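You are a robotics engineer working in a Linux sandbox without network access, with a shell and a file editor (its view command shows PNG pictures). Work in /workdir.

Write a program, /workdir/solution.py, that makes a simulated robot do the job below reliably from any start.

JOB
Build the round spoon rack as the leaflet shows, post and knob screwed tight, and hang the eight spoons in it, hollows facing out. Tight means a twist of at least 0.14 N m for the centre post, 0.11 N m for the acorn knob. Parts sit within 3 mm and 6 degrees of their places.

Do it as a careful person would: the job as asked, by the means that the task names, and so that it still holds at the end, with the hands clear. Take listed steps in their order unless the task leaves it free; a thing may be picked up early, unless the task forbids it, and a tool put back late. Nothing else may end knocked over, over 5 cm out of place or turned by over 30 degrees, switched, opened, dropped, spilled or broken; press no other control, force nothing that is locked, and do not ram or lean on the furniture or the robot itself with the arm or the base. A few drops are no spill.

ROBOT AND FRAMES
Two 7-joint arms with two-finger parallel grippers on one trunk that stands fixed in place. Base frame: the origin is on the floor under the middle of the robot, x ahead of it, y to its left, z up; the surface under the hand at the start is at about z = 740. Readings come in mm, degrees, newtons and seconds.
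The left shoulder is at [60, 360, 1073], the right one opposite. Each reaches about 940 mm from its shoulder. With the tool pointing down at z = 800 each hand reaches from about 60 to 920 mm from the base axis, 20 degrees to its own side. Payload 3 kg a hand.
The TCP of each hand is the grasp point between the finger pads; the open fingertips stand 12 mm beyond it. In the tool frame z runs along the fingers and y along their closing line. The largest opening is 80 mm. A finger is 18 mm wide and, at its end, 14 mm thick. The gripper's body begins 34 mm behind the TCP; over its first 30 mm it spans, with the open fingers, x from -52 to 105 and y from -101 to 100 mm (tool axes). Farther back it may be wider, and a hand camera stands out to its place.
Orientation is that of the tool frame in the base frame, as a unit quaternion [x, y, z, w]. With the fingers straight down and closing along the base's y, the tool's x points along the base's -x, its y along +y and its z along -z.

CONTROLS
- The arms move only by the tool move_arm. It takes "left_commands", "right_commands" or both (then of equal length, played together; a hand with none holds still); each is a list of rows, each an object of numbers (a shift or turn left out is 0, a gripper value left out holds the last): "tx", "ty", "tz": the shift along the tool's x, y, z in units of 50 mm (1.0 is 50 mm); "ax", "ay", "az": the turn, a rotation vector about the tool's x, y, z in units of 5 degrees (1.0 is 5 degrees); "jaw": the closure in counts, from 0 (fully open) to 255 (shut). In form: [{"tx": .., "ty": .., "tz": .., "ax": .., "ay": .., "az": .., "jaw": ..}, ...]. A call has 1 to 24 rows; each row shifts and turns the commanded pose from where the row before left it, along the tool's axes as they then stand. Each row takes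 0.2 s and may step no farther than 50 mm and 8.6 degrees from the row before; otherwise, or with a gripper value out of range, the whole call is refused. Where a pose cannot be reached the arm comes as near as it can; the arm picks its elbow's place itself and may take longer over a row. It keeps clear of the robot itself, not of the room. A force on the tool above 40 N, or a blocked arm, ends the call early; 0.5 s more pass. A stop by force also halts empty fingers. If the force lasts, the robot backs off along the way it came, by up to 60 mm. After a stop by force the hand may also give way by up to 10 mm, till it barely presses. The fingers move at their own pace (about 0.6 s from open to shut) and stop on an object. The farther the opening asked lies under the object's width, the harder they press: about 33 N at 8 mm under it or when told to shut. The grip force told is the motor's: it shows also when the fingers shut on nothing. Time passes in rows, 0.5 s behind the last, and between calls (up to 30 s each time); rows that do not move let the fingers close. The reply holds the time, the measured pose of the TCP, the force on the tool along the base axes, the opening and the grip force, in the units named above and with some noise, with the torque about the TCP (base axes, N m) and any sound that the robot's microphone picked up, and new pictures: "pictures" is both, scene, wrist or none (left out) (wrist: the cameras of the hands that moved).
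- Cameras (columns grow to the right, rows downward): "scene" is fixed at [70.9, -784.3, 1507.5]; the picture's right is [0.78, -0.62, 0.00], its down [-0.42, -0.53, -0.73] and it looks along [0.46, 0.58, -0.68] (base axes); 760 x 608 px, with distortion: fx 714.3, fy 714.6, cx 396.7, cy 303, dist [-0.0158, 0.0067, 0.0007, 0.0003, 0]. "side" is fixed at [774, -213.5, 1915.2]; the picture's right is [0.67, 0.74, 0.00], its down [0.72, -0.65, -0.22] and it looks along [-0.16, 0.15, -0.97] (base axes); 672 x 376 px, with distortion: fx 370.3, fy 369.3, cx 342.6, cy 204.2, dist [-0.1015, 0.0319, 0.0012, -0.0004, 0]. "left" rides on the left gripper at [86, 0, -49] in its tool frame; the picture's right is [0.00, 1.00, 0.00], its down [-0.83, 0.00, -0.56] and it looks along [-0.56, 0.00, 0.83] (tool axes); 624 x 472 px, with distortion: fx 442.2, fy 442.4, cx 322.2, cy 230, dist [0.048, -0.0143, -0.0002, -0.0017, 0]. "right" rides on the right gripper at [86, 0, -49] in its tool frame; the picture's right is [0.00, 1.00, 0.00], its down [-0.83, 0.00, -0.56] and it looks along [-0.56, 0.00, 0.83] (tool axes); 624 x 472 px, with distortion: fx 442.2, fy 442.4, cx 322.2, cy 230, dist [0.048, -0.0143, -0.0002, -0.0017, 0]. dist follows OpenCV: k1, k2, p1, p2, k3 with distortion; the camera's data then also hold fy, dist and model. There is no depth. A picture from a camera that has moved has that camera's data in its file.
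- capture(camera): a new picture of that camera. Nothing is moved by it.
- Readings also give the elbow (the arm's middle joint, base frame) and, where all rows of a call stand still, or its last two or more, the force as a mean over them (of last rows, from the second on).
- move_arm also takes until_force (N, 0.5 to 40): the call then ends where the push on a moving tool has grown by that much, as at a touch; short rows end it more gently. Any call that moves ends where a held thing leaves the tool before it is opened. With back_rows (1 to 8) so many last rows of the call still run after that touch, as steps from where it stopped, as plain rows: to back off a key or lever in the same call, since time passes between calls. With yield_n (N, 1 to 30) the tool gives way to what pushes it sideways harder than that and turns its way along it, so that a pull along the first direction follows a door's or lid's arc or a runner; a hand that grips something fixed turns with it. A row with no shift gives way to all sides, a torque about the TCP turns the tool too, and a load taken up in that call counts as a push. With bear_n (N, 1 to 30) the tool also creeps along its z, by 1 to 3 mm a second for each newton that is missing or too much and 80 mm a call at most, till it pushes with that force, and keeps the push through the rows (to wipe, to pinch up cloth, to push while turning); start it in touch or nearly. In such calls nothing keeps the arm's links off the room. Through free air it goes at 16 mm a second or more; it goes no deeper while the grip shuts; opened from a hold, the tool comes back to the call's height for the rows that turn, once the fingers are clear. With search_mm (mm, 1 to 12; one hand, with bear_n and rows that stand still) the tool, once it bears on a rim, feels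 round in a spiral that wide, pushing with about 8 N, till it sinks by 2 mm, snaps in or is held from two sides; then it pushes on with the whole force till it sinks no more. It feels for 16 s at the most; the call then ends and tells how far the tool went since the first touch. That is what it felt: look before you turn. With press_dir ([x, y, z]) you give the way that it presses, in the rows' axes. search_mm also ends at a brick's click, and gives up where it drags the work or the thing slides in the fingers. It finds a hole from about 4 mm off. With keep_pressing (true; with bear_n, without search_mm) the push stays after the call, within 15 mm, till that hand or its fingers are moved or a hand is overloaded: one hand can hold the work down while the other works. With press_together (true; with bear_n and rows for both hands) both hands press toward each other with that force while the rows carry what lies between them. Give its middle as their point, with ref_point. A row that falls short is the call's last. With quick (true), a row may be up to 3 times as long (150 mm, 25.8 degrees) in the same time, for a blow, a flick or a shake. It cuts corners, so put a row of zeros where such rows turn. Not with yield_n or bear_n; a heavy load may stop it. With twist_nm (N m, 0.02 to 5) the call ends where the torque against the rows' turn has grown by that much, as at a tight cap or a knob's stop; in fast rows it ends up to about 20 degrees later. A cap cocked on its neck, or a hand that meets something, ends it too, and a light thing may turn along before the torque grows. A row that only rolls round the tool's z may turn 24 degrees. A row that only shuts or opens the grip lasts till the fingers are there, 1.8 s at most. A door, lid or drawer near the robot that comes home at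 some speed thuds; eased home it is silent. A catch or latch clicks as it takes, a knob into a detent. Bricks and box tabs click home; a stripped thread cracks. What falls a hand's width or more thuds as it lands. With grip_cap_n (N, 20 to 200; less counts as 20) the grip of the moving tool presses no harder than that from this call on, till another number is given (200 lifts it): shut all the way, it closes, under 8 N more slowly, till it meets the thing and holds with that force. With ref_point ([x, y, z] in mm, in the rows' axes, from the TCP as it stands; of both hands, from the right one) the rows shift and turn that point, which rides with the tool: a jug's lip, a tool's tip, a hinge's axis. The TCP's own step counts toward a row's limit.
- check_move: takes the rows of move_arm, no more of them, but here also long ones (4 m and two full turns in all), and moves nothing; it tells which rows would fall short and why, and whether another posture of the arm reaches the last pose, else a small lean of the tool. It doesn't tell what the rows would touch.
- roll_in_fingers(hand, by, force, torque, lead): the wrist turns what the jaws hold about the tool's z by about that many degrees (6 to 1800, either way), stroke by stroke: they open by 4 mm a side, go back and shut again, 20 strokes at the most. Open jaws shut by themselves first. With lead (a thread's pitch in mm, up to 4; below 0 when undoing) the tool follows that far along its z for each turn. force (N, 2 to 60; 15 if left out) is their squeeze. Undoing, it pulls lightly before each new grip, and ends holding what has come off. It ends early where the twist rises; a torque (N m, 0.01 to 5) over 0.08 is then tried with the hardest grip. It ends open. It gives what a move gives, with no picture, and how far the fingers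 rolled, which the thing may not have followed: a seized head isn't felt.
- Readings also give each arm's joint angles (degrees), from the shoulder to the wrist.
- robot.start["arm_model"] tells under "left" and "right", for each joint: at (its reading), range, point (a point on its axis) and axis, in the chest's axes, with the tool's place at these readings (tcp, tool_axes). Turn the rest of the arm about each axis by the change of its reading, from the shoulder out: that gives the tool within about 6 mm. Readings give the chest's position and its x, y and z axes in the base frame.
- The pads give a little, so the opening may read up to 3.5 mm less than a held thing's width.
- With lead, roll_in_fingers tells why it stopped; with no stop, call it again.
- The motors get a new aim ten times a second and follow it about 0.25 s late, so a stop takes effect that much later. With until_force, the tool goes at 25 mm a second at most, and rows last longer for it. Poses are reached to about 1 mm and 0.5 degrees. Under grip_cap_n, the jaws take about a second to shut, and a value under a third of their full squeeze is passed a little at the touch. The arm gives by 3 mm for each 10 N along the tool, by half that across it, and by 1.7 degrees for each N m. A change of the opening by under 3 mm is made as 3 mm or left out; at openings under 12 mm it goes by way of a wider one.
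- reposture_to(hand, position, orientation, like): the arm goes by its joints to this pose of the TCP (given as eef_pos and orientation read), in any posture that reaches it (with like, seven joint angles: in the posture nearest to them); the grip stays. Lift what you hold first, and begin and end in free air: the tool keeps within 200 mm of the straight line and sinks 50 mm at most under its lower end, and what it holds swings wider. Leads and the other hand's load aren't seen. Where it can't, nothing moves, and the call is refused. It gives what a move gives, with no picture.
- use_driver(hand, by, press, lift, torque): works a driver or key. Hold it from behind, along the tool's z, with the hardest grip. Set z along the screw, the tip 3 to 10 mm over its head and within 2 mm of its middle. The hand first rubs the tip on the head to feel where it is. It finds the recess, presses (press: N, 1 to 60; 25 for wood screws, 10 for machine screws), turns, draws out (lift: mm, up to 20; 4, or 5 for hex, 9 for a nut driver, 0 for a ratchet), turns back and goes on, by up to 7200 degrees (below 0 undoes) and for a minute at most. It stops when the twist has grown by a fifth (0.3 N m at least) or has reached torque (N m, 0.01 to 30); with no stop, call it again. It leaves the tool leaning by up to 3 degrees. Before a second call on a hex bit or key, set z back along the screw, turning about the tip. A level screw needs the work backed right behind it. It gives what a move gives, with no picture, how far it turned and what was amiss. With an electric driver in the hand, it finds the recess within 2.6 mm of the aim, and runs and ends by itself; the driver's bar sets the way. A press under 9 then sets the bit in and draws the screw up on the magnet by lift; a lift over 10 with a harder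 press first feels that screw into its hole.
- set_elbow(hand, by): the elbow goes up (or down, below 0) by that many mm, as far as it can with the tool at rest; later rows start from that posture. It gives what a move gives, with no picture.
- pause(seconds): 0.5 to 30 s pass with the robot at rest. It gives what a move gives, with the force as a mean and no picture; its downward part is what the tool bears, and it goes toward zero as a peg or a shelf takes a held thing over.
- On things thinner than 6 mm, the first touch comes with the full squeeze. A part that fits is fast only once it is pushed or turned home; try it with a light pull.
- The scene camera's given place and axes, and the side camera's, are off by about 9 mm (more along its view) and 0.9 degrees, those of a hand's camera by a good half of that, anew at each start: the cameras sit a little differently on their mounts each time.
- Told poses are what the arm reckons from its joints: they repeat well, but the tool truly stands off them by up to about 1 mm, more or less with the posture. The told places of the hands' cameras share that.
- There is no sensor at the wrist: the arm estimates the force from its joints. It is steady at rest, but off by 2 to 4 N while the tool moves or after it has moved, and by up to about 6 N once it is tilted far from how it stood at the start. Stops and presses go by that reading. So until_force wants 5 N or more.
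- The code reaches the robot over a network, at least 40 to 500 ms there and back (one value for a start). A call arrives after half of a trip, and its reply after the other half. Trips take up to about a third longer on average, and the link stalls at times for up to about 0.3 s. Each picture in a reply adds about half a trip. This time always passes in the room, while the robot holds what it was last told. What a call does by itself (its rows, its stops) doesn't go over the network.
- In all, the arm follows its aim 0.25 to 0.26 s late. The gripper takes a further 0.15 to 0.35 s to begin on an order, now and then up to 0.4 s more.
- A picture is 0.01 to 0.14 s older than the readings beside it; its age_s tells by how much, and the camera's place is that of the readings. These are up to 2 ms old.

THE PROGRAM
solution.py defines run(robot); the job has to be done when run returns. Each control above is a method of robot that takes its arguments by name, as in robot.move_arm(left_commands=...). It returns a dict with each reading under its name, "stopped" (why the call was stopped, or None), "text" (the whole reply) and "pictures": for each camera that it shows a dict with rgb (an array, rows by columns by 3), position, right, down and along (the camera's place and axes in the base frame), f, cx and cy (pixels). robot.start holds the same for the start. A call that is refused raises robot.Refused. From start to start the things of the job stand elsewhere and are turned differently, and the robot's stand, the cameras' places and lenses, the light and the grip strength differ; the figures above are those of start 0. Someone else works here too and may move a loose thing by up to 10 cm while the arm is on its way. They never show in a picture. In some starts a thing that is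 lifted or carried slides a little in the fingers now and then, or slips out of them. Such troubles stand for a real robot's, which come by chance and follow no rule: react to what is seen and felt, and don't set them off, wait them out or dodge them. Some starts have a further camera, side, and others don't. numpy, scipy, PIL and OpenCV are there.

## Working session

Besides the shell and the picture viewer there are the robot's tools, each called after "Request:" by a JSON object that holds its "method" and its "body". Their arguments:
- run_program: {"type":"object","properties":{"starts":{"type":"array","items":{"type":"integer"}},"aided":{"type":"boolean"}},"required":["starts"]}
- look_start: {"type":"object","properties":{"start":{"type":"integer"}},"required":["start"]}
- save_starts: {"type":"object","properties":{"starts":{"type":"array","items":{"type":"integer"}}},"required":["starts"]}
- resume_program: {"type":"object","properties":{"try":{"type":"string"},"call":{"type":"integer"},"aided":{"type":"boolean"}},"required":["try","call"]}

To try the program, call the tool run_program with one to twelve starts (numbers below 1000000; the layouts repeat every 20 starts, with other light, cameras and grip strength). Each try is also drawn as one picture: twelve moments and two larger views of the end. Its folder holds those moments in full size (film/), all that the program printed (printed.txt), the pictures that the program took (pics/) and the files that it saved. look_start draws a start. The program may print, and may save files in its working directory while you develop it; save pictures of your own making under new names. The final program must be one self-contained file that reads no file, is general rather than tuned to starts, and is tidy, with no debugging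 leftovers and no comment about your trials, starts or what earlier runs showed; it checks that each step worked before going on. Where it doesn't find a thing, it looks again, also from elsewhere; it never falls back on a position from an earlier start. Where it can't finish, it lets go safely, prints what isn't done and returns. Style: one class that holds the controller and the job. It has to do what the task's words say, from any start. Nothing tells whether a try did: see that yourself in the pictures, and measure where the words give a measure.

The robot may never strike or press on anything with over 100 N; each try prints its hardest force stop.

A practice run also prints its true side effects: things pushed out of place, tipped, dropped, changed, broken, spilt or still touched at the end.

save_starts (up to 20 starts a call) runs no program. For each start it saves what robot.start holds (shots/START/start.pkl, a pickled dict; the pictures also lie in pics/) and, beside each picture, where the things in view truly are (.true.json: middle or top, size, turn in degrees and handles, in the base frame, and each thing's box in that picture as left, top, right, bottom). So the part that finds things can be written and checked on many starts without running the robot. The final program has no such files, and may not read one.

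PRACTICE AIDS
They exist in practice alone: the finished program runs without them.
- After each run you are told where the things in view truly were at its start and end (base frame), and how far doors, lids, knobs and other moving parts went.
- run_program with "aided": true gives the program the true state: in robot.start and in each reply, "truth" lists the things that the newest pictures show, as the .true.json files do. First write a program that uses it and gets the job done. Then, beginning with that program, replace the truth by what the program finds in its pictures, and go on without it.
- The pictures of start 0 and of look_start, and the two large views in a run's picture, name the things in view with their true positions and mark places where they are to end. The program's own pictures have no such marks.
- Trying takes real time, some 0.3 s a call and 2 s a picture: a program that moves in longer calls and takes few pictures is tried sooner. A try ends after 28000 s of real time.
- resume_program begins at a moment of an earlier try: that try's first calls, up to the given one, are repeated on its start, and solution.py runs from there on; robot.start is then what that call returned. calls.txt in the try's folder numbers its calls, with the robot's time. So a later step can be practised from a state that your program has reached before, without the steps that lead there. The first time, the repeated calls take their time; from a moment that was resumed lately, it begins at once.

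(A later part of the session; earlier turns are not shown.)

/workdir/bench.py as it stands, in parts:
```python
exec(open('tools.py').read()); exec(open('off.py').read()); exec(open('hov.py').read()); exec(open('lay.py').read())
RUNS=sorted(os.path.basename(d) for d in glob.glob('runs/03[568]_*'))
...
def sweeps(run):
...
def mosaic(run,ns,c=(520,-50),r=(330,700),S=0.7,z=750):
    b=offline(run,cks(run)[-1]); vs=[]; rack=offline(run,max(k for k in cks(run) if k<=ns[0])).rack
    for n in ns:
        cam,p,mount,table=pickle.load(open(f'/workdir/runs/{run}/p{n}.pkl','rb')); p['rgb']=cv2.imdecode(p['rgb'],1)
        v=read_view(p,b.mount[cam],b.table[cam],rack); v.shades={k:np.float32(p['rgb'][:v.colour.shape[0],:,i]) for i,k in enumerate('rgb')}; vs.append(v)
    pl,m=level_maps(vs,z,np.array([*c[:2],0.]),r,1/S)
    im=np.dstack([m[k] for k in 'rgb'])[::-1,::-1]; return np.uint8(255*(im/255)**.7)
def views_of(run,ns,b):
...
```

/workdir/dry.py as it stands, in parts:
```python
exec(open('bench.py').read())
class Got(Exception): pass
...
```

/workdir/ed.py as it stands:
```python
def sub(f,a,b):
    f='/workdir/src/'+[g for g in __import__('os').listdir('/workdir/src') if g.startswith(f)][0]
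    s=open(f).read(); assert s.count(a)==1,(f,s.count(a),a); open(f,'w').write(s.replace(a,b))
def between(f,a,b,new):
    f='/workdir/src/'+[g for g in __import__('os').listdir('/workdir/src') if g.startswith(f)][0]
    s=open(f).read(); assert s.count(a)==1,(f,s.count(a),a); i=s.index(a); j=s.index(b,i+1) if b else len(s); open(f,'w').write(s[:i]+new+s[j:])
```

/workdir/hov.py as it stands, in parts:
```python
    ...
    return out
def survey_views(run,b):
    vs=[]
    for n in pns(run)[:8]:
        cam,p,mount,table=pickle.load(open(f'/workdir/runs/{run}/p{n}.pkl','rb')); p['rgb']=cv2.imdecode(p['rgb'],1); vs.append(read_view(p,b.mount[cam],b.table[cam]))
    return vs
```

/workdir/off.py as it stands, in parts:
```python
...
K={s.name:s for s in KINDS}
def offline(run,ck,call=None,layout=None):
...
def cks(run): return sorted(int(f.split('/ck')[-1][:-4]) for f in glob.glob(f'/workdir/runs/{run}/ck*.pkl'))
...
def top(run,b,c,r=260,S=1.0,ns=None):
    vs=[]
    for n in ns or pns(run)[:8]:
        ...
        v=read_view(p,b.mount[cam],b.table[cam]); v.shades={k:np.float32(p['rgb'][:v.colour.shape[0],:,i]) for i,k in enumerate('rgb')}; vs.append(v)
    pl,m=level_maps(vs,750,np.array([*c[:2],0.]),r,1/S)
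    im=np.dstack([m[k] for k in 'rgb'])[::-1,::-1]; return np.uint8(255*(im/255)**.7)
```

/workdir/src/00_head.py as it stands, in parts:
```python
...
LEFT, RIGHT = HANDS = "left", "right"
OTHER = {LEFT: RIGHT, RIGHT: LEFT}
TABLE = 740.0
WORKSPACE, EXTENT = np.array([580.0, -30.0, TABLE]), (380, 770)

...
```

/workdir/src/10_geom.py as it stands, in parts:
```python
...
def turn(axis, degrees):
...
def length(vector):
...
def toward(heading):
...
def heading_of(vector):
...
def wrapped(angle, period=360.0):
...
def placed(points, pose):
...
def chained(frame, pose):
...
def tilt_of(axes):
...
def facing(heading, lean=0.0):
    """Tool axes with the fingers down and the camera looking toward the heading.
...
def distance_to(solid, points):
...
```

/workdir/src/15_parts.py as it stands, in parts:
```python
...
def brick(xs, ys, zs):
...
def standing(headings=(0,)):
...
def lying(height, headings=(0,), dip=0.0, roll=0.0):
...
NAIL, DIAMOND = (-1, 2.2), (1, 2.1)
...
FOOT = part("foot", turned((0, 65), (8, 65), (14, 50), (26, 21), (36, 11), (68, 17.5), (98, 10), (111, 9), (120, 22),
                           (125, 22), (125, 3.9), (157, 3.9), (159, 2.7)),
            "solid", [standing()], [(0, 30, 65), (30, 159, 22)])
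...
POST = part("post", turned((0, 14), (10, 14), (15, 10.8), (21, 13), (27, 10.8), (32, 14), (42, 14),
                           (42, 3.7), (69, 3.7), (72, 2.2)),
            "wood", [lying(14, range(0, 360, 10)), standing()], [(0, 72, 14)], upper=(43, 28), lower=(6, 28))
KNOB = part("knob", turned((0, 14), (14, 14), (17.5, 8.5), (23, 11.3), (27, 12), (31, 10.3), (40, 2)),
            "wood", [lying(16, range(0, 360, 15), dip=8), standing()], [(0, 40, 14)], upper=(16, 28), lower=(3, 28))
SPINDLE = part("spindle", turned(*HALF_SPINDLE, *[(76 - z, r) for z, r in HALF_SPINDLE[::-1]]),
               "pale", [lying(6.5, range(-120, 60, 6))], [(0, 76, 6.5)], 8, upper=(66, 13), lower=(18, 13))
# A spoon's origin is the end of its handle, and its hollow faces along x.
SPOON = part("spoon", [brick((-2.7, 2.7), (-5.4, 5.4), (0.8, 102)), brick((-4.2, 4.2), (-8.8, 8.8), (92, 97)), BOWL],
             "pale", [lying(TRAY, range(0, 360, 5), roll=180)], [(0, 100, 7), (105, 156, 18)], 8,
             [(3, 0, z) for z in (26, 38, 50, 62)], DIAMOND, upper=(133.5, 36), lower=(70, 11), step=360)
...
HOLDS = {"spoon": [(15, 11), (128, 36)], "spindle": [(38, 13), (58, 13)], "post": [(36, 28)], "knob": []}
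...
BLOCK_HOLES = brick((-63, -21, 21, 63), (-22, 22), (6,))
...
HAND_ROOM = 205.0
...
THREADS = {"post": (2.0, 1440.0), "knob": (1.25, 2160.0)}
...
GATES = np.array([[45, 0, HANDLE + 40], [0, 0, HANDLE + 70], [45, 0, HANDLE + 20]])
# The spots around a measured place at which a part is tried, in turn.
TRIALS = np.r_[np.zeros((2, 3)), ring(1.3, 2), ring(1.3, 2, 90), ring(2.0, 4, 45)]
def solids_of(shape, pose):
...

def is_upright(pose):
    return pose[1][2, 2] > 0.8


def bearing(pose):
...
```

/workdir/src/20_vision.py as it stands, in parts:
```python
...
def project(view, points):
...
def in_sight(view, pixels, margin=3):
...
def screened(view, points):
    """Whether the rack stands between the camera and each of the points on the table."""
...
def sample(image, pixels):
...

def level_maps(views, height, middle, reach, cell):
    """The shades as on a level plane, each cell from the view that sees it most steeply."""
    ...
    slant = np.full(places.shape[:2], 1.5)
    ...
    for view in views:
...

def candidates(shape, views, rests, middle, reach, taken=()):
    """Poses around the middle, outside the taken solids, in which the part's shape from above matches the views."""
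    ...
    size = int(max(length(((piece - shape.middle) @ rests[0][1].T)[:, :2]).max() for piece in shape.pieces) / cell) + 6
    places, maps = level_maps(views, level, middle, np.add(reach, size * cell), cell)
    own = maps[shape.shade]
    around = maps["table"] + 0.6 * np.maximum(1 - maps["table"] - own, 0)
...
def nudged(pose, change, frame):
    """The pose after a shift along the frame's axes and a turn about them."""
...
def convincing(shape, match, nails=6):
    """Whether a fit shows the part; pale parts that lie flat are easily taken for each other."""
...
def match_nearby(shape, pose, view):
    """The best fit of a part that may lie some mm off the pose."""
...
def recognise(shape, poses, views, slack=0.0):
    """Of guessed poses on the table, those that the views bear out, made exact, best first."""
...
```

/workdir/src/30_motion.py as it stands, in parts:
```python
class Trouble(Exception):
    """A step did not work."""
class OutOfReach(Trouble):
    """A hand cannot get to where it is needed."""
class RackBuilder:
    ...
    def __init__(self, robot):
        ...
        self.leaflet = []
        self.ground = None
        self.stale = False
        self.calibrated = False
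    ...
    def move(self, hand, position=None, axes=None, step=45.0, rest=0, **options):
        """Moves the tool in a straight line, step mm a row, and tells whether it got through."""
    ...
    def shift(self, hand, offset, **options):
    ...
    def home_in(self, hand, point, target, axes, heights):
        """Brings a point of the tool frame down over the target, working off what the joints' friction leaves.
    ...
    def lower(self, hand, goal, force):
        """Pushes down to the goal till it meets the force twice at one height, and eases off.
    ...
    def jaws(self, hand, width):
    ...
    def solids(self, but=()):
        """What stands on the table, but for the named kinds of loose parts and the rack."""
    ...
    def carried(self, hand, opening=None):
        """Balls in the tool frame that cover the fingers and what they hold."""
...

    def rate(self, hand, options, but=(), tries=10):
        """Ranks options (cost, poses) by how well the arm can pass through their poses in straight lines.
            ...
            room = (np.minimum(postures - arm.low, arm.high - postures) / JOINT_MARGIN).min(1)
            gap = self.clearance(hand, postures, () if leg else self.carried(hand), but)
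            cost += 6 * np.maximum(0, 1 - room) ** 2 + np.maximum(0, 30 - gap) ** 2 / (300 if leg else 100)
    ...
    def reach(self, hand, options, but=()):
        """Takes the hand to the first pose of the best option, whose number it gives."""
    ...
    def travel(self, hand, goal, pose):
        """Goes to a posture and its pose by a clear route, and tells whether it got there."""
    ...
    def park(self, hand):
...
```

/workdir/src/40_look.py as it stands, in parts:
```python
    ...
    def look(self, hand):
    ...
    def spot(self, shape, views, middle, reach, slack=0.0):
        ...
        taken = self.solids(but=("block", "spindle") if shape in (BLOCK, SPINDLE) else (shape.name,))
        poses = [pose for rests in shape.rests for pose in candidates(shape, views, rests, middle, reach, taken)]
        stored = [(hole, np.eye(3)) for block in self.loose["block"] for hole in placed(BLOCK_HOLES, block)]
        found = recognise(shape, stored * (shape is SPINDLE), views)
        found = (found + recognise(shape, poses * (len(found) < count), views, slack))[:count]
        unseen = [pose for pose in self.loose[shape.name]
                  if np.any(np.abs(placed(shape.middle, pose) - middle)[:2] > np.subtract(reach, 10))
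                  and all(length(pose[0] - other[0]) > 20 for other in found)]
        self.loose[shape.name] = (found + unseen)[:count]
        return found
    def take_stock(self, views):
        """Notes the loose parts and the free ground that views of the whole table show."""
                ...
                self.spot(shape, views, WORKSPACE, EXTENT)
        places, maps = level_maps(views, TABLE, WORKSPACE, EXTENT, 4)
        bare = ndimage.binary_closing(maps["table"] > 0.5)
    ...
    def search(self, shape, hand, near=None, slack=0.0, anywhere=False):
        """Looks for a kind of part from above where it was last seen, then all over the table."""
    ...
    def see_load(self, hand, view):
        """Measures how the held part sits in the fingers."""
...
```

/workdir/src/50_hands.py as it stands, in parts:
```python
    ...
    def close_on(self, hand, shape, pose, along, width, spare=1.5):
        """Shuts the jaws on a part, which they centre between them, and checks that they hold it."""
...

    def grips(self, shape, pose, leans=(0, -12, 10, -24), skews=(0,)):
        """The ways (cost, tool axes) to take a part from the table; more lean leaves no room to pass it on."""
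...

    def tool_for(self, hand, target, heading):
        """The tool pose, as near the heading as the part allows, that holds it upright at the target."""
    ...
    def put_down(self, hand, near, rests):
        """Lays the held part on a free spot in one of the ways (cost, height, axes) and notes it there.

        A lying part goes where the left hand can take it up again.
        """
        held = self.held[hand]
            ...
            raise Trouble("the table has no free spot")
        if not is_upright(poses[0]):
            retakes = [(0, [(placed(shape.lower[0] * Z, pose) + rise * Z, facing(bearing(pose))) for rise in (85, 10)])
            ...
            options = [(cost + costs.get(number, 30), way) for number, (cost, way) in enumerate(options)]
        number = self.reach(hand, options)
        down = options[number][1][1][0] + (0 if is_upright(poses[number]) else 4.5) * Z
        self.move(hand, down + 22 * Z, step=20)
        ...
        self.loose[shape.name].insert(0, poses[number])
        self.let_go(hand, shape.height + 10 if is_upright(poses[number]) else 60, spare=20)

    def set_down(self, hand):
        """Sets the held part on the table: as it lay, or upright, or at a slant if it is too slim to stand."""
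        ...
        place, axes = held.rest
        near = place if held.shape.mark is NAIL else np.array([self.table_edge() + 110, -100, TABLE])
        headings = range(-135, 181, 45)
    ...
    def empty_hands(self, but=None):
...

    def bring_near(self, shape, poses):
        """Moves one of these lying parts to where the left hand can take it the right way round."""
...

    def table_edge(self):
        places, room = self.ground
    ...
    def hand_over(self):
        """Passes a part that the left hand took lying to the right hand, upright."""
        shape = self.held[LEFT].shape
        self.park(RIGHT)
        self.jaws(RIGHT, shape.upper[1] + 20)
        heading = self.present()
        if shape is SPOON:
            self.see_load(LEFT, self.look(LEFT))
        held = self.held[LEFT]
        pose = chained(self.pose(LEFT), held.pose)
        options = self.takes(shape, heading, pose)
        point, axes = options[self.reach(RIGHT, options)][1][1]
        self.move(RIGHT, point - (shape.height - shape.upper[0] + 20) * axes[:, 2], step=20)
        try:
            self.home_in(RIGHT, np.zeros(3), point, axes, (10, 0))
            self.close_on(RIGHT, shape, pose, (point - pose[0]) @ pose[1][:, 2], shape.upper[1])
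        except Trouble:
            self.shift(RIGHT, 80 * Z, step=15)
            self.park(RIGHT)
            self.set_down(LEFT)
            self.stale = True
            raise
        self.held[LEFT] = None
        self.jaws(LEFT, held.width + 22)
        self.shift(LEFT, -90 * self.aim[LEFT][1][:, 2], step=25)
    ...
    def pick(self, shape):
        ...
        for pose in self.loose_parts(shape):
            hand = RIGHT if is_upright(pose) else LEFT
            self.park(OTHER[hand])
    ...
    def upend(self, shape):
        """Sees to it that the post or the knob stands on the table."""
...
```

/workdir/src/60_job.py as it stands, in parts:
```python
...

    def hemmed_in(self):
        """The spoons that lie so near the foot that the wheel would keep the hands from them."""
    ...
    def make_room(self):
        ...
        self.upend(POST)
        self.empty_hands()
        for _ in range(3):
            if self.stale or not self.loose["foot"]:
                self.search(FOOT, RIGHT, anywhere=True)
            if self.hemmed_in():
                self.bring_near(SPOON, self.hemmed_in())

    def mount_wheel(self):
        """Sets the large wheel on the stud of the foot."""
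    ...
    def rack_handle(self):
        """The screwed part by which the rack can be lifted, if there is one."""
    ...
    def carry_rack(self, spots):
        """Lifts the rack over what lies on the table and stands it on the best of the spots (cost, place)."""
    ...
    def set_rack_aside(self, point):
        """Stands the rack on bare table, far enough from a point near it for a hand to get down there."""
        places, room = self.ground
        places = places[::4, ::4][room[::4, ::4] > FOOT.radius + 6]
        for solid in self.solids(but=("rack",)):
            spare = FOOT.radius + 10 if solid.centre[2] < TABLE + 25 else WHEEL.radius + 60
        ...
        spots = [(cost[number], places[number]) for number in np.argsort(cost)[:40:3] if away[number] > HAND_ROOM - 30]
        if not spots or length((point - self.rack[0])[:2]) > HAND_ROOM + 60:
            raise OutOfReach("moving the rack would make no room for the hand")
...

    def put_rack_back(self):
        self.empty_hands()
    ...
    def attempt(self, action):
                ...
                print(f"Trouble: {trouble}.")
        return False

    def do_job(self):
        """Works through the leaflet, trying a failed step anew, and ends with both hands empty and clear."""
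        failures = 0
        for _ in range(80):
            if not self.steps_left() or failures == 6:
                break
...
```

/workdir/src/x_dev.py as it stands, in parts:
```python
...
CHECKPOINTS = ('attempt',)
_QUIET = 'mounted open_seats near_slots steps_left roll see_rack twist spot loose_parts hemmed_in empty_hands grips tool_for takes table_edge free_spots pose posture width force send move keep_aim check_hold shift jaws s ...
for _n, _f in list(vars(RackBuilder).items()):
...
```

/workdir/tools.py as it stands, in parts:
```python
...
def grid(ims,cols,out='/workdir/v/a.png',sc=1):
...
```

View /workdir/v/a.png

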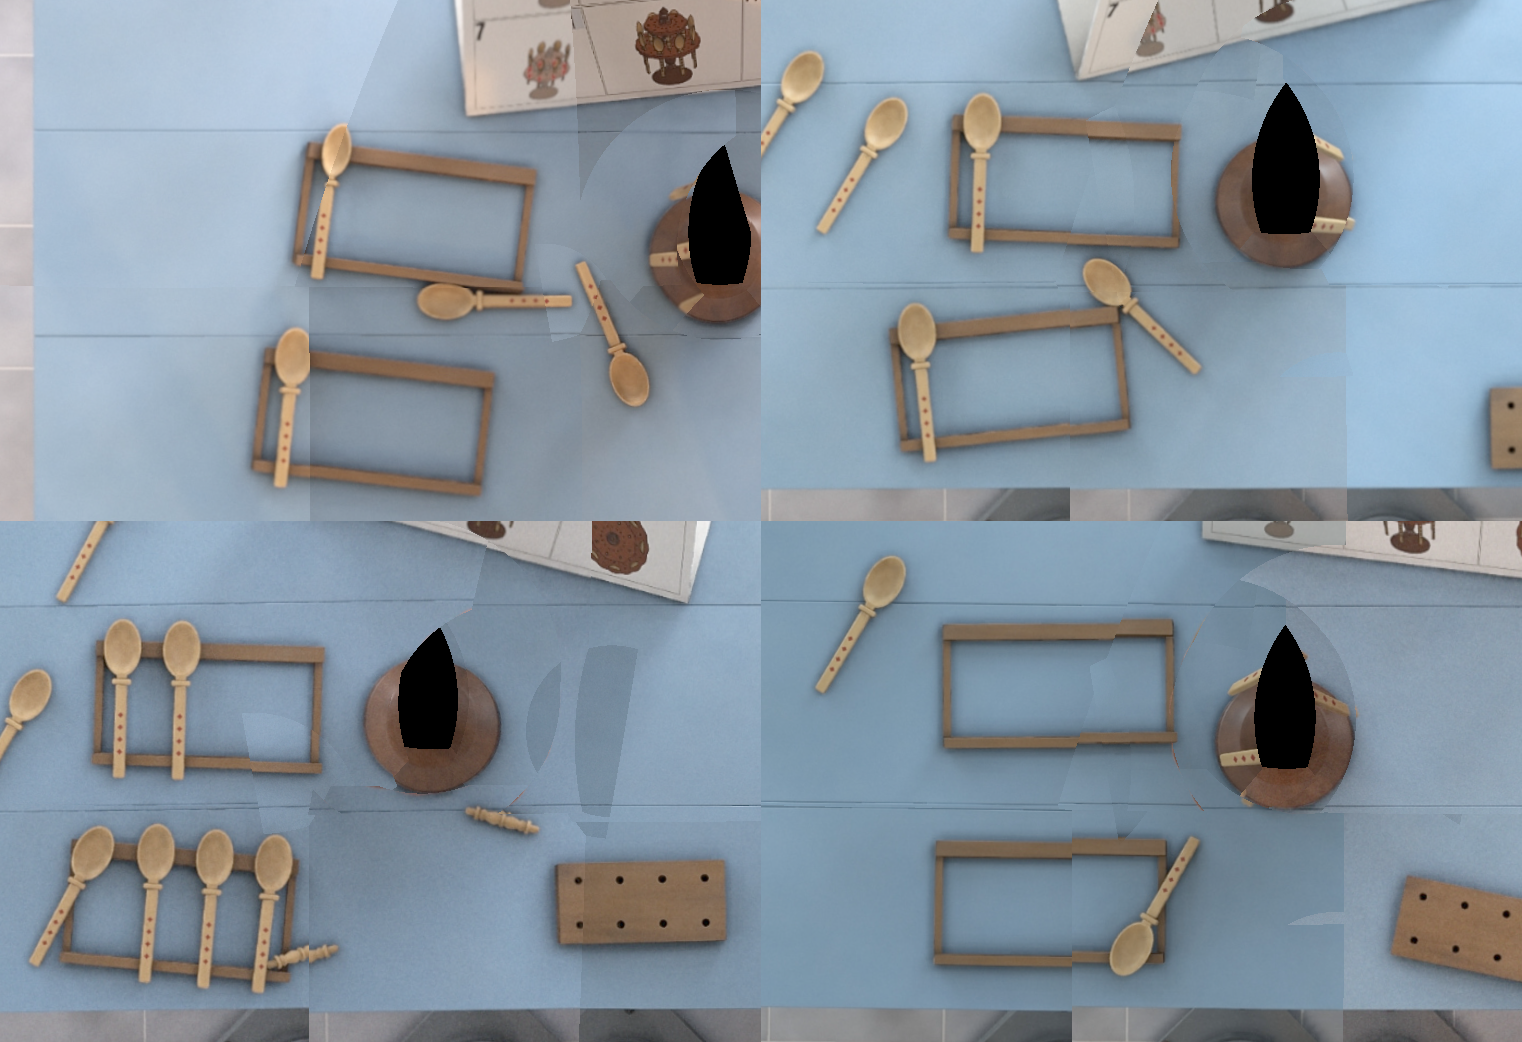

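```bash
cd /workdir && cat > t.py <<'EOF'
exec(open('ed.py').read())
sub('15','"pale", [lying(6.5, range(-120, 60, 6))], [(0, 76, 6.5)], 8, upper','"pale", [lying(6.5, range(-120, 60, 6)), standing()], [(0, 76, 6.5)], 8, upper')
sub('15','''def is_upright(pose):''','''def holds_of(shape, pose):
    """The ways (hold, skew of the jaws) to take a part that is only to be moved, best first."""
    if is_upright(pose):
        return [(shape.upper, 0)]
    holds = [shape.lower] + HOLDS[shape.name]
    by_ends = [((shape.height / 2, shape.height), 90)] * (shape is POST or shape is SPINDLE)
    return [(hold, 0) for hold in holds] + by_ends + [(hold, skew) for skew in (22, -22, 42, -42) for hold in holds]


def opening_for(width, skew):
    return min(80, width + (11 if width < 20 else 18) + 18 * bool(skew))


def is_upright(pose):''')
# ground map: bare where any view sees the table
between('20','def level_maps','def candidates','''def level_grid(middle, height, reach, cell):
    steps = [np.arange(-extent, extent + cell, cell) for extent in np.broadcast_to(reach, 2)]
    return np.stack(np.broadcast_arrays(middle[0] + steps[0][:, None], middle[1] + steps[1], height), -1)


def level_maps(views, places):
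    """The shades at the places of a level grid, each from the view that sees it most steeply."""
    slant = np.full(places.shape[:2], 1.5)
    maps = {name: np.zeros(slant.shape, np.float32) for name in views[0].shades}
    for view in views:
        pixels, rays = project(view, places), view.position - places
        own = length(rays[..., :2]) / np.abs(rays[..., 2])
        better = in_sight(view, pixels) & (own < slant) & ~screened(view, places)
        slant[better] = own[better]
        for name, shade in view.shades.items():
            maps[name][better] = sample(shade, pixels)[better]
    return maps


''')
sub('20','''    places, maps = level_maps(views, level, middle, np.add(reach, size * cell), cell)
''','''    places = level_grid(middle, level, np.add(reach, size * cell), cell)
    maps = level_maps(views, places)
''')
between('40','        poses = [pose for rests in shape.rests','        unseen =','''        stored = [(hole, np.eye(3)) for block in self.loose["block"] for hole in placed(BLOCK_HOLES, block)]
        found = recognise(shape, stored * (shape is SPINDLE), views)[:count]
        if len(found) < count:
            taken += [solid for pose in found for solid in solids_of(shape, pose)]
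            poses = [pose for rests in shape.rests for pose in candidates(shape, views, rests, middle, reach, taken)]
            found = (found + recognise(shape, poses, views, slack))[:count]
''')
between('40','        places, maps = level_maps(views, TABLE','    def survey','''        bare = ndimage.binary_closing(sum(level_maps([view], GROUND)["table"] > 0.6 for view in views))
        for solid in self.solids(but=("rack", "block", "spoon", "spindle"))[len(self.leaflet):]:
            bare |= distance_to(solid, GROUND) < 4
        self.room = CELL * ndimage.distance_transform_edt(bare)

''')
sub('30','        self.ground = None\n','        self.room = None\n        self.failed_grips = []\n')
sub('20','''def level_maps(views, places):''','''GROUND = level_grid(WORKSPACE, TABLE, EXTENT, CELL)


def level_maps(views, places):''')
sub('00','WORKSPACE, EXTENT = np.array([580.0, -30.0, TABLE]), (380, 770)','WORKSPACE, EXTENT, CELL = np.array([580.0, -30.0, TABLE]), (380, 770), 2')
sub('50','''        places, room = self.ground
        places = places[::3, ::3][room[::3, ::3] > radius]
''','''        places = GROUND[::6, ::6][self.room[::6, ::6] > radius]
''')
sub('50','''        places, room = self.ground
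        return places[..., 0][room > 30].min() - 30
''','''        return GROUND[self.room > 30][:, 0].min() - 30
''')
sub('60','''        places, room = self.ground
        places = places[::4, ::4][room[::4, ::4] > FOOT.radius + 6]
''','''        places = GROUND[::8, ::8][self.room[::8, ::8] > FOOT.radius + 6]
''')
between('50','    def grips(','    def tool_for','''    def grips(self, shape, pose, leans, skews):
        """The ways (cost, tool axes) to set the hand over a part on the table."""
        if not is_upright(pose):
            rolls = (0, 12, -12) if shape is SPOON and placed(shape.lower[0] * Z, pose)[2] > TABLE + 10 else (0,)
            return [(abs(lean) / 6 + abs(roll) / 5, turn(toward(heading), roll) @ facing(heading, lean))
                    for heading, lean, roll in product(bearing(pose) + skews, leans, rolls)]
        leans = (0, 10, -10, 20, -20, 28) if shape is SPINDLE else (0,)
        return [(abs(heading) / 90 + abs(lean) / 3, facing(heading, lean))
                for heading in wrapped(bearing(pose) + np.arange(22.5, 360, 45)) for lean in leans]

    def obstruction(self, pose, hold, skew):
        """The share of the place for the open fingers beside a lying part that is not bare table."""
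        point, out = placed(hold[0] * Z, pose), opening_for(hold[1], skew) / 2
        if is_upright(pose) or point[2] > TABLE + 16.5:
            return 0.0
        tips = brick((-8, -4, 0, 4, 8), np.outer((-1, 1), out + np.arange(1, 14, 3)).ravel(), (0,))
        cells = (placed(tips, (point, turn(Z, bearing(pose) + skew))) - GROUND[0, 0])[:, :2] / CELL
        return np.mean(ndimage.map_coordinates(self.room, cells.T, order=0, mode="nearest") == 0)

    def grasp(self, hand, shape, pose, hold=None, skew=0):
        """Takes a loose part and lifts it: to use it, or by the given hold (place on its axis, width) to move it.

        A part that is taken a little askew turns as the jaws shut. A standing post or knob is centred both ways.
        """
        def way_in(pose, axes):
            """The point that is gripped and the way back from it."""
            point = placed(along * Z, pose)
            if upright:
                return point, Z
            fingertips = max(TABLE, point[2] - shape.radius) + 1.5 + np.abs(axes[2]) @ (9, 0, 12)
            return np.r_[point[:2], max(point[2] + 2.5, fingertips)], -axes[:, 2]

        def failures(axes):
            return sum(length((spot - placed(along * Z, pose))[:2]) < 8 and abs(across @ axes[:, 1]) > 0.96
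                       for spot, across in self.failed_grips)

        upright, askew = is_upright(pose), skew % 90 != 0
        along, width = hold or (shape.upper if upright else shape.lower)
        hover = shape.height - along + 55 if upright else 85
        swings = range(0, 91, 15) if shape.name in THREADS and upright and not hold else (0,)
        grips = self.grips(shape, pose, *((MOVING_LEANS, [skew, skew + 180]) if hold else (PASSING_LEANS, [0])))
        grips = [(cost, axes) for cost, axes in grips if failures(axes) < 2]
        if not grips:
            raise OutOfReach(f"the {shape.name} cannot be gripped there")
        self.park(OTHER[hand])
        self.jaws(hand, opening_for(width, skew))
        options = [(cost, [(point + way * back, axes) for way in (hover, hover / 2)] +
                    [(point, turn(Z, swing) @ axes) for swing in swings])
                   for cost, axes in grips for point, back in [way_in(pose, axes)]]
        axes = grips[self.reach(hand, options)][1]
        match = match_nearby(shape, pose, self.look(hand))
        if not convincing(shape, match):
            self.failed_grips.append((placed(along * Z, pose), axes[:, 1]))
            self.shift(hand, 60 * way_in(pose, axes)[1])
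            self.search(shape, hand, placed(shape.middle, pose))
            raise Trouble(f"the {shape.name} is not where it was")
        self.loose[shape.name] = [match.pose if other is pose else other for other in self.loose[shape.name]]
        pose, axes = match.pose, turn(Z, wrapped(bearing(match.pose) - bearing(pose), 45)) @ axes
        point, back = way_in(pose, axes)
        self.failed_grips.append((point, axes[:, 1]))
        self.move(hand, point + (hover - 30) * back, axes, step=20)
        self.move(hand, self.home_in(hand, np.zeros(3), point, axes, (14, 6)), step=5, rest=1, until_force=10)
        if askew:
            pose = nudged(pose, np.r_[0 * Z, skew * Z], (point, np.eye(3)))
        self.close_on(hand, shape, pose, along, width, 14 if askew else 1.5)
        self.failed_grips.pop()
        if swings[-1]:
            centred, self.held[hand] = chained(self.pose(hand), self.held[hand].pose), None
            self.jaws(hand, width + 18)
            self.roll(hand, -swings[-1])
            self.close_on(hand, shape, centred, along, width)
        self.loose[shape.name] = [other for other in self.loose[shape.name] if other is not match.pose]
        self.shift(hand, 30 * back, step=10)
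        self.shift(hand, (75 if upright and shape is SPINDLE else 35) * back, step=25)

''')
sub('15','''# The spots around a measured place''','''# How the hand may lean to take a lying part; a part that is to be passed on leaves room for less.
PASSING_LEANS, MOVING_LEANS = (0, -12, 10, -24), (0, 14, -14, 26, -28, -45, -60, -68)
# The spots around a measured place''')
between('50','        if not is_upright(poses[0]):','        number = self.reach(hand, options)','''        upright = is_upright(poses[0])
        taker, (along, _) = (RIGHT, shape.upper) if upright else (LEFT, shape.lower)
        retakes = [(0, [(placed(along * Z, pose) + rise * Z, facing(0 if upright else bearing(pose))) for rise in (85, 10)])
                   for pose in poses]
        costs = {number: cost for cost, number, _ in self.rate(taker, retakes, but=(OTHER[taker],), tries=4)}
        options = [(cost + costs.get(number, 30), way) for number, (cost, way) in enumerate(options)]
''')
sub('50','(0 if is_upright(poses[number]) else 4.5) * Z','(0 if upright else 4.5) * Z')
sub('50','shape.height + 10 if is_upright(poses[number]) else 60','shape.height + 10 if upright else 60')
sub('50','''        """Lays the held part on a free spot in one of the ways (cost, height, axes) and notes it there.

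        A lying part goes where the left hand can take it up again.
        """''','''        """Lays the held part in one of the ways (cost, height, axes) on a free spot where it can be taken up again."""''')
sub('50','near = place if held.shape.mark is NAIL else np.array([self.table_edge() + 110, -100, TABLE])','near = np.array([self.table_edge() + 110, -100, TABLE])')
between('50','    def bring_near','    def table_edge','''    def bring_near(self, shape, poses, limit=0.1):
        """Moves one of these parts to a free spot, and tells whether a grip with so little obstruction was in reach."""
        ways = [(self.obstruction(pose, hold, skew), pose, hold, skew) for pose in poses for hold, skew in holds_of(shape, pose)]
        for (obstruction, pose, hold, skew), hand in product(sorted(ways, key=lambda way: round(way[0], 1)), HANDS):
            if obstruction <= limit:
                with suppress(OutOfReach):
                    self.grasp(hand, shape, pose, hold, skew)
            if self.held[hand]:
                self.set_down(hand)
                return True
        return False

    def draw_out(self, shape):
        """Brings a part into reach, with the rack set aside meanwhile if that is in the way."""
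        poses = self.loose[shape.name]
        if not self.bring_near(shape, poses):
            with suppress(OutOfReach):
                self.set_rack_aside(placed(shape.height / 2 * Z, poses[0]))
            self.bring_near(shape, poses, limit=1)
            self.put_rack_back()

    def present(self):
        """Holds the left hand's part upright, well over the table, for the right one; gives the fingers' heading."""
        held = self.held[LEFT]
        edge, options, takes = self.table_edge(), [], []
        for inward, y, z, heading, tilt in product((70, 140, 210, 280), (0, 100, 200, 300), (915, 960), (-130, -105, -80), (0, 12)):
            axes = turn(Z, heading_of((facing(heading, -90) @ held.pose[1])[:, 0])) @ held.pose[1].T
            place, axes = np.array([edge + inward, y, z]), turn(toward(heading - 90), tilt) @ axes
            options.append(((z - 915) / 30 + max(0, 210 - inward) / 25 + tilt / 6, [(place, axes), (place - 90 * axes[:, 2], axes)]))
            takes.append((heading, self.takes(held.shape, heading, chained((place, axes), held.pose))))
        best = self.rate(LEFT, options, but=(RIGHT,), tries=5)[:80]
        ways = [(cost, takes[number][1][0][1]) for cost, number, _ in best]
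        pairs = [best[rank] for _, rank, _ in (self.rate(RIGHT, ways, but=(LEFT,), tries=5) if best else [])]
        for some in (pairs[:6], pairs[6:24]):
            rated = [(cost + taking[0], number, posture) for cost, number, posture in some
                     for taking in self.rate(RIGHT, takes[number][1], beside=posture)[:1] if taking[0] < 16]
            for _, number, posture in sorted(rated, key=lambda pair: pair[0])[:4]:
                if self.travel(LEFT, posture, options[number][1][0]):
                    return takes[number][0]
        raise OutOfReach(f"the hands find no place to pass the {held.shape.name}")

''')
sub('30','def rate(self, hand, options, but=(), tries=10):','def rate(self, hand, options, but=(), tries=10, beside=None):')
sub('30','() if leg else self.carried(hand), but)','() if leg else self.carried(hand), but, beside)')
between('50','        heading = self.present()','        self.held[LEFT] = None\n        self.jaws(LEFT','''        try:
            heading = self.present()
            if shape is SPOON:
                self.see_load(LEFT, self.look(LEFT))
            pose = chained(self.pose(LEFT), held.pose)
            options = self.takes(shape, heading, pose)
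            point, axes = options[self.reach(RIGHT, options)][1][1]
            self.move(RIGHT, point - (shape.height - shape.upper[0] + 20) * axes[:, 2], step=20)
            self.home_in(RIGHT, np.zeros(3), point, axes, (10, 0))
            self.close_on(RIGHT, shape, pose, (point - pose[0]) @ pose[1][:, 2], shape.upper[1])
        except Trouble:
            if length(self.pose(RIGHT)[0] - self.pose(LEFT)[0]) < 110:
                self.shift(RIGHT, -70 * self.aim[RIGHT][1][:, 2], step=15)
            self.park(RIGHT)
            self.empty_hands()
            self.stale = True
            raise
''')
sub('50','''        shape = self.held[LEFT].shape
        self.park(RIGHT)''','''        held, shape = self.held[LEFT], self.held[LEFT].shape
        self.park(RIGHT)''')
between('50','            hand = RIGHT if is_upright(pose) else LEFT','        return False\n\n    def fetch','''            if is_upright(pose) or self.obstruction(pose, shape.lower, 0) <= 0.1:
                with suppress(OutOfReach):
                    self.grasp(RIGHT if is_upright(pose) else LEFT, shape, pose)
                    return True
''')
between('60','    def hemmed_in','    def mount_wheel','''    def hemmed_in(self, shape):
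        """The parts of a kind that are so near the foot that the wheel would keep the hands from them."""
        return [pose for pose in self.loose[shape.name] for foot in self.loose["foot"]
                if length((placed(shape.lower[0] * Z, pose) - foot[0])[:2]) < HAND_ROOM]

    def make_room(self):
        """Stands post and knob up, and gets them and the spoons out from under the place of the wheel."""
        self.upend(KNOB)
        self.upend(POST)
        self.empty_hands()
        for shape in (POST, KNOB, SPOON, SPOON, SPOON):
            if self.stale or not self.loose["foot"]:
                self.search(FOOT, RIGHT, anywhere=True)
            self.bring_near(shape, self.hemmed_in(shape))

''')
sub('60','''        if not spots or length(''','''        if not spots or not self.rack_handle() or length(''')
sub('60','''        """Stands the rack on bare table, far enough from a point near it for a hand to get down there."""
''','''        """Stands the rack on bare table, far enough from a point near it for a hand to get down there."""
        if not self.rack_handle() or length((point - self.rack[0])[:2]) > HAND_ROOM + 40:
            return
''')
between('60','        if not spots or not self.rack_handle()','    def put_rack_back','''        if spots:
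            self.home = self.home or self.rack
            self.carry_rack(spots)

''')
sub('60','''        self.empty_hands()
        if length(self.rack[0] - self.home[0]) > 15:
            self.carry_rack([(0, self.home[0])])
        if length(self.rack[0] - self.home[0]) > 15:
            raise Trouble("the rack is not back in its place")
''','''        if self.home and length(self.rack[0] - self.home[0]) > 15:
            self.empty_hands()
            self.carry_rack([(0, self.home[0])])
            if length(self.rack[0] - self.home[0]) > 15:
                raise Trouble("the rack is not back in its place")
''')
sub('60','failures == 6','failures == 10')
sub('60','for _ in range(80):','for _ in range(120):')
s=open('tools.py').read(); 
for f in ('bench.py','off.py'):
    s=open(f).read()
    s=s.replace("pl,m=level_maps(vs,z,np.array([*c[:2],0.]),r,1/S)","m=level_maps(vs,level_grid(c,z,r,1/S))").replace("pl,m=level_maps(vs,750,np.array([*c[:2],0.]),r,1/S)","m=level_maps(vs,level_grid(c,750,r,1/S))")
    open(f,'w').write(s)
s=open('src/x_dev.py').read().replace("'mounted open_seats","'obstruction rack_handle mounted open_seats"); open('src/x_dev.py','w').write(s)
EOF
python3 t.py && grep -n "ground" src/[0-9]*.py; cat hov.py | head -40; cat > t2.py <<'EOF'
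exec(open('bench.py').read())
ims=[]
for run in ('047_start43','047_start45','047_start46','047_start49','047_start58','047_start53','047_start44'):
    ns=sweeps(run)[-1]; b=offline(run,min([c for c in cks(run) if c>=ns[-1]])); b.held={h:None for h in HANDS}; vs=views_of(run,ns,b); t0=time.time(); b.take_stock(vs)
    print(run,round(time.time()-t0,1),b.table_edge(),{k:len(v) for k,v in b.loose.items() if v})
    for k in ('spindle','spoon','post','knob'):
        for p in b.loose[k]:
            if (k=='spindle' and p[0][2]!=746) or (k=='spoon' and p[0][2]<756) or k in ('post',):
                print('  ',k,placed(K[k].height/2*Z,p).round(),round(tilt_of(p[1])),[float(round(b.obstruction(p,h,s),2)) for h,s in holds_of(K[k],p)])
    ims.append(np.uint8(np.minimum(b.room*8+(b.room>0)*80,255))[::-1,::-1])
grid(ims,2)
EOF
python3 t2.py
```

```text
src/40_look.py:56:        """Notes the loose parts and the free ground that views of the whole table show."""
def hovers(runs):
    out=[]
    for run in runs:
        L=open(f'/workdir/runs/{run}/log.txt').read().split('\n'); P=pns(run)
        for i,g in enumerate(L):
            if '> grasp' not in g: continue
            name=g.split()[4]; ng=int(g.split()[0])
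            j=next((k for k in range(i+1,len(L)) if re.search(r'> home_in|! grasp|> search',L[k])),None)
            if j is None or 'OutOfReach' in L[j]: continue
            m=re.search(r'\((\[.*?\]),<x(\S+) z(\[.*?\])>',g); p=np.array(eval(m[1])); z=unit(np.array(eval(m[3])))
            x=toward(float(m[2]))+[0,0,-.1]
            if name=='spoon': x=Z*(1 if p[2]<764 else -1)
            x=unit(np.cross(np.cross(z,x),z)); pose=(p,np.array([x,np.cross(z,x),z]).T)
            ns=[k for k in P if ng<k<=int(L[j].split()[0])]
            if ns: out.append((run,ns[0],name,pose))
    return out
def survey_views(run,b):
    vs=[]
    for n in pns(run)[:8]:
        cam,p,mount,table=pickle.load(open(f'/workdir/runs/{run}/p{n}.pkl','rb')); p['rgb']=cv2.imdecode(p['rgb'],1); vs.append(read_view(p,b.mount[cam],b.table[cam]))
    return vs
047_start43 26.0 378.0 {'crown': 1, 'block': 1, 'spoon': 8, 'knob': 1, 'spindle': 1}
   spindle [ 542. -239.  778.] 0 [0.0]
047_start45 24.8 326.0 {'crown': 1, 'block': 1, 'spoon': 8, 'knob': 1, 'spindle': 1}
   spindle [555.  47. 778.] 0 [0.0]
047_start46 25.2 330.0 {'crown': 1, 'block': 1, 'spoon': 8, 'knob': 1, 'spindle': 4}
   spindle [ 428. -143.  746.] 90 [0.38, 0.0, 0.0, 0.38, 0.28, 0.0, 0.0, 0.5, 0.28, 0.04, 0.08, 0.0, 0.0, 0.5, 0.4, 0.04]
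047_start49 9.7 278.0 {'block': 1, 'spoon': 3}
   spoon [ 486. -101.  746.] 87 [0.0, 0.0, 0.0, 0.0, 0.18, 0.0, 0.0, 0.0, 0.0, 0.0, 0.1, 0.0, 0.0, 0.0, 0.0]
047_start58 22.5 326.0 {'crown': 1, 'block': 1, 'spoon': 8, 'knob': 1, 'spindle': 3}
   spindle [523.   5. 746.] 90 [0.0, 0.0, 0.0, 0.0, 0.0, 0.0, 0.0, 0.0, 0.0, 0.0, 0.0, 0.0, 0.0, 0.0, 0.0, 0.0]
   spindle [387. 208. 746.] 90 [0.2, 0.0, 0.0, 0.32, 0.0, 0.0, 0.0, 0.06, 0.0, 0.0, 0.0, 0.0, 0.0, 0.28, 0.14, 0.0]
   spindle [386. 195. 778.] 0 [0.0]
   spoon [603. 505. 746.] 87 [0.0, 0.0, 0.0, 0.0, 0.0, 0.0, 0.0, 0.0, 0.0, 0.0, 0.0, 0.0, 0.04, 0.0, 0.0]
047_start53 17.7 328.0 {'crown': 1, 'block': 1, 'spoon': 8, 'post': 1, 'knob': 1, 'spindle': 8}
   post [476. 121. 776.] 0 [0.0]
047_start44 8.2 328.0 {'block': 1, 'spoon': 2}
   spoon [717. 413. 746.] 87 [0.0, 0.0, 0.0, 0.0, 0.0, 0.0, 0.0, 0.0, 0.0, 0.0, 0.0, 0.0, 0.0, 0.0, 0.0]
```

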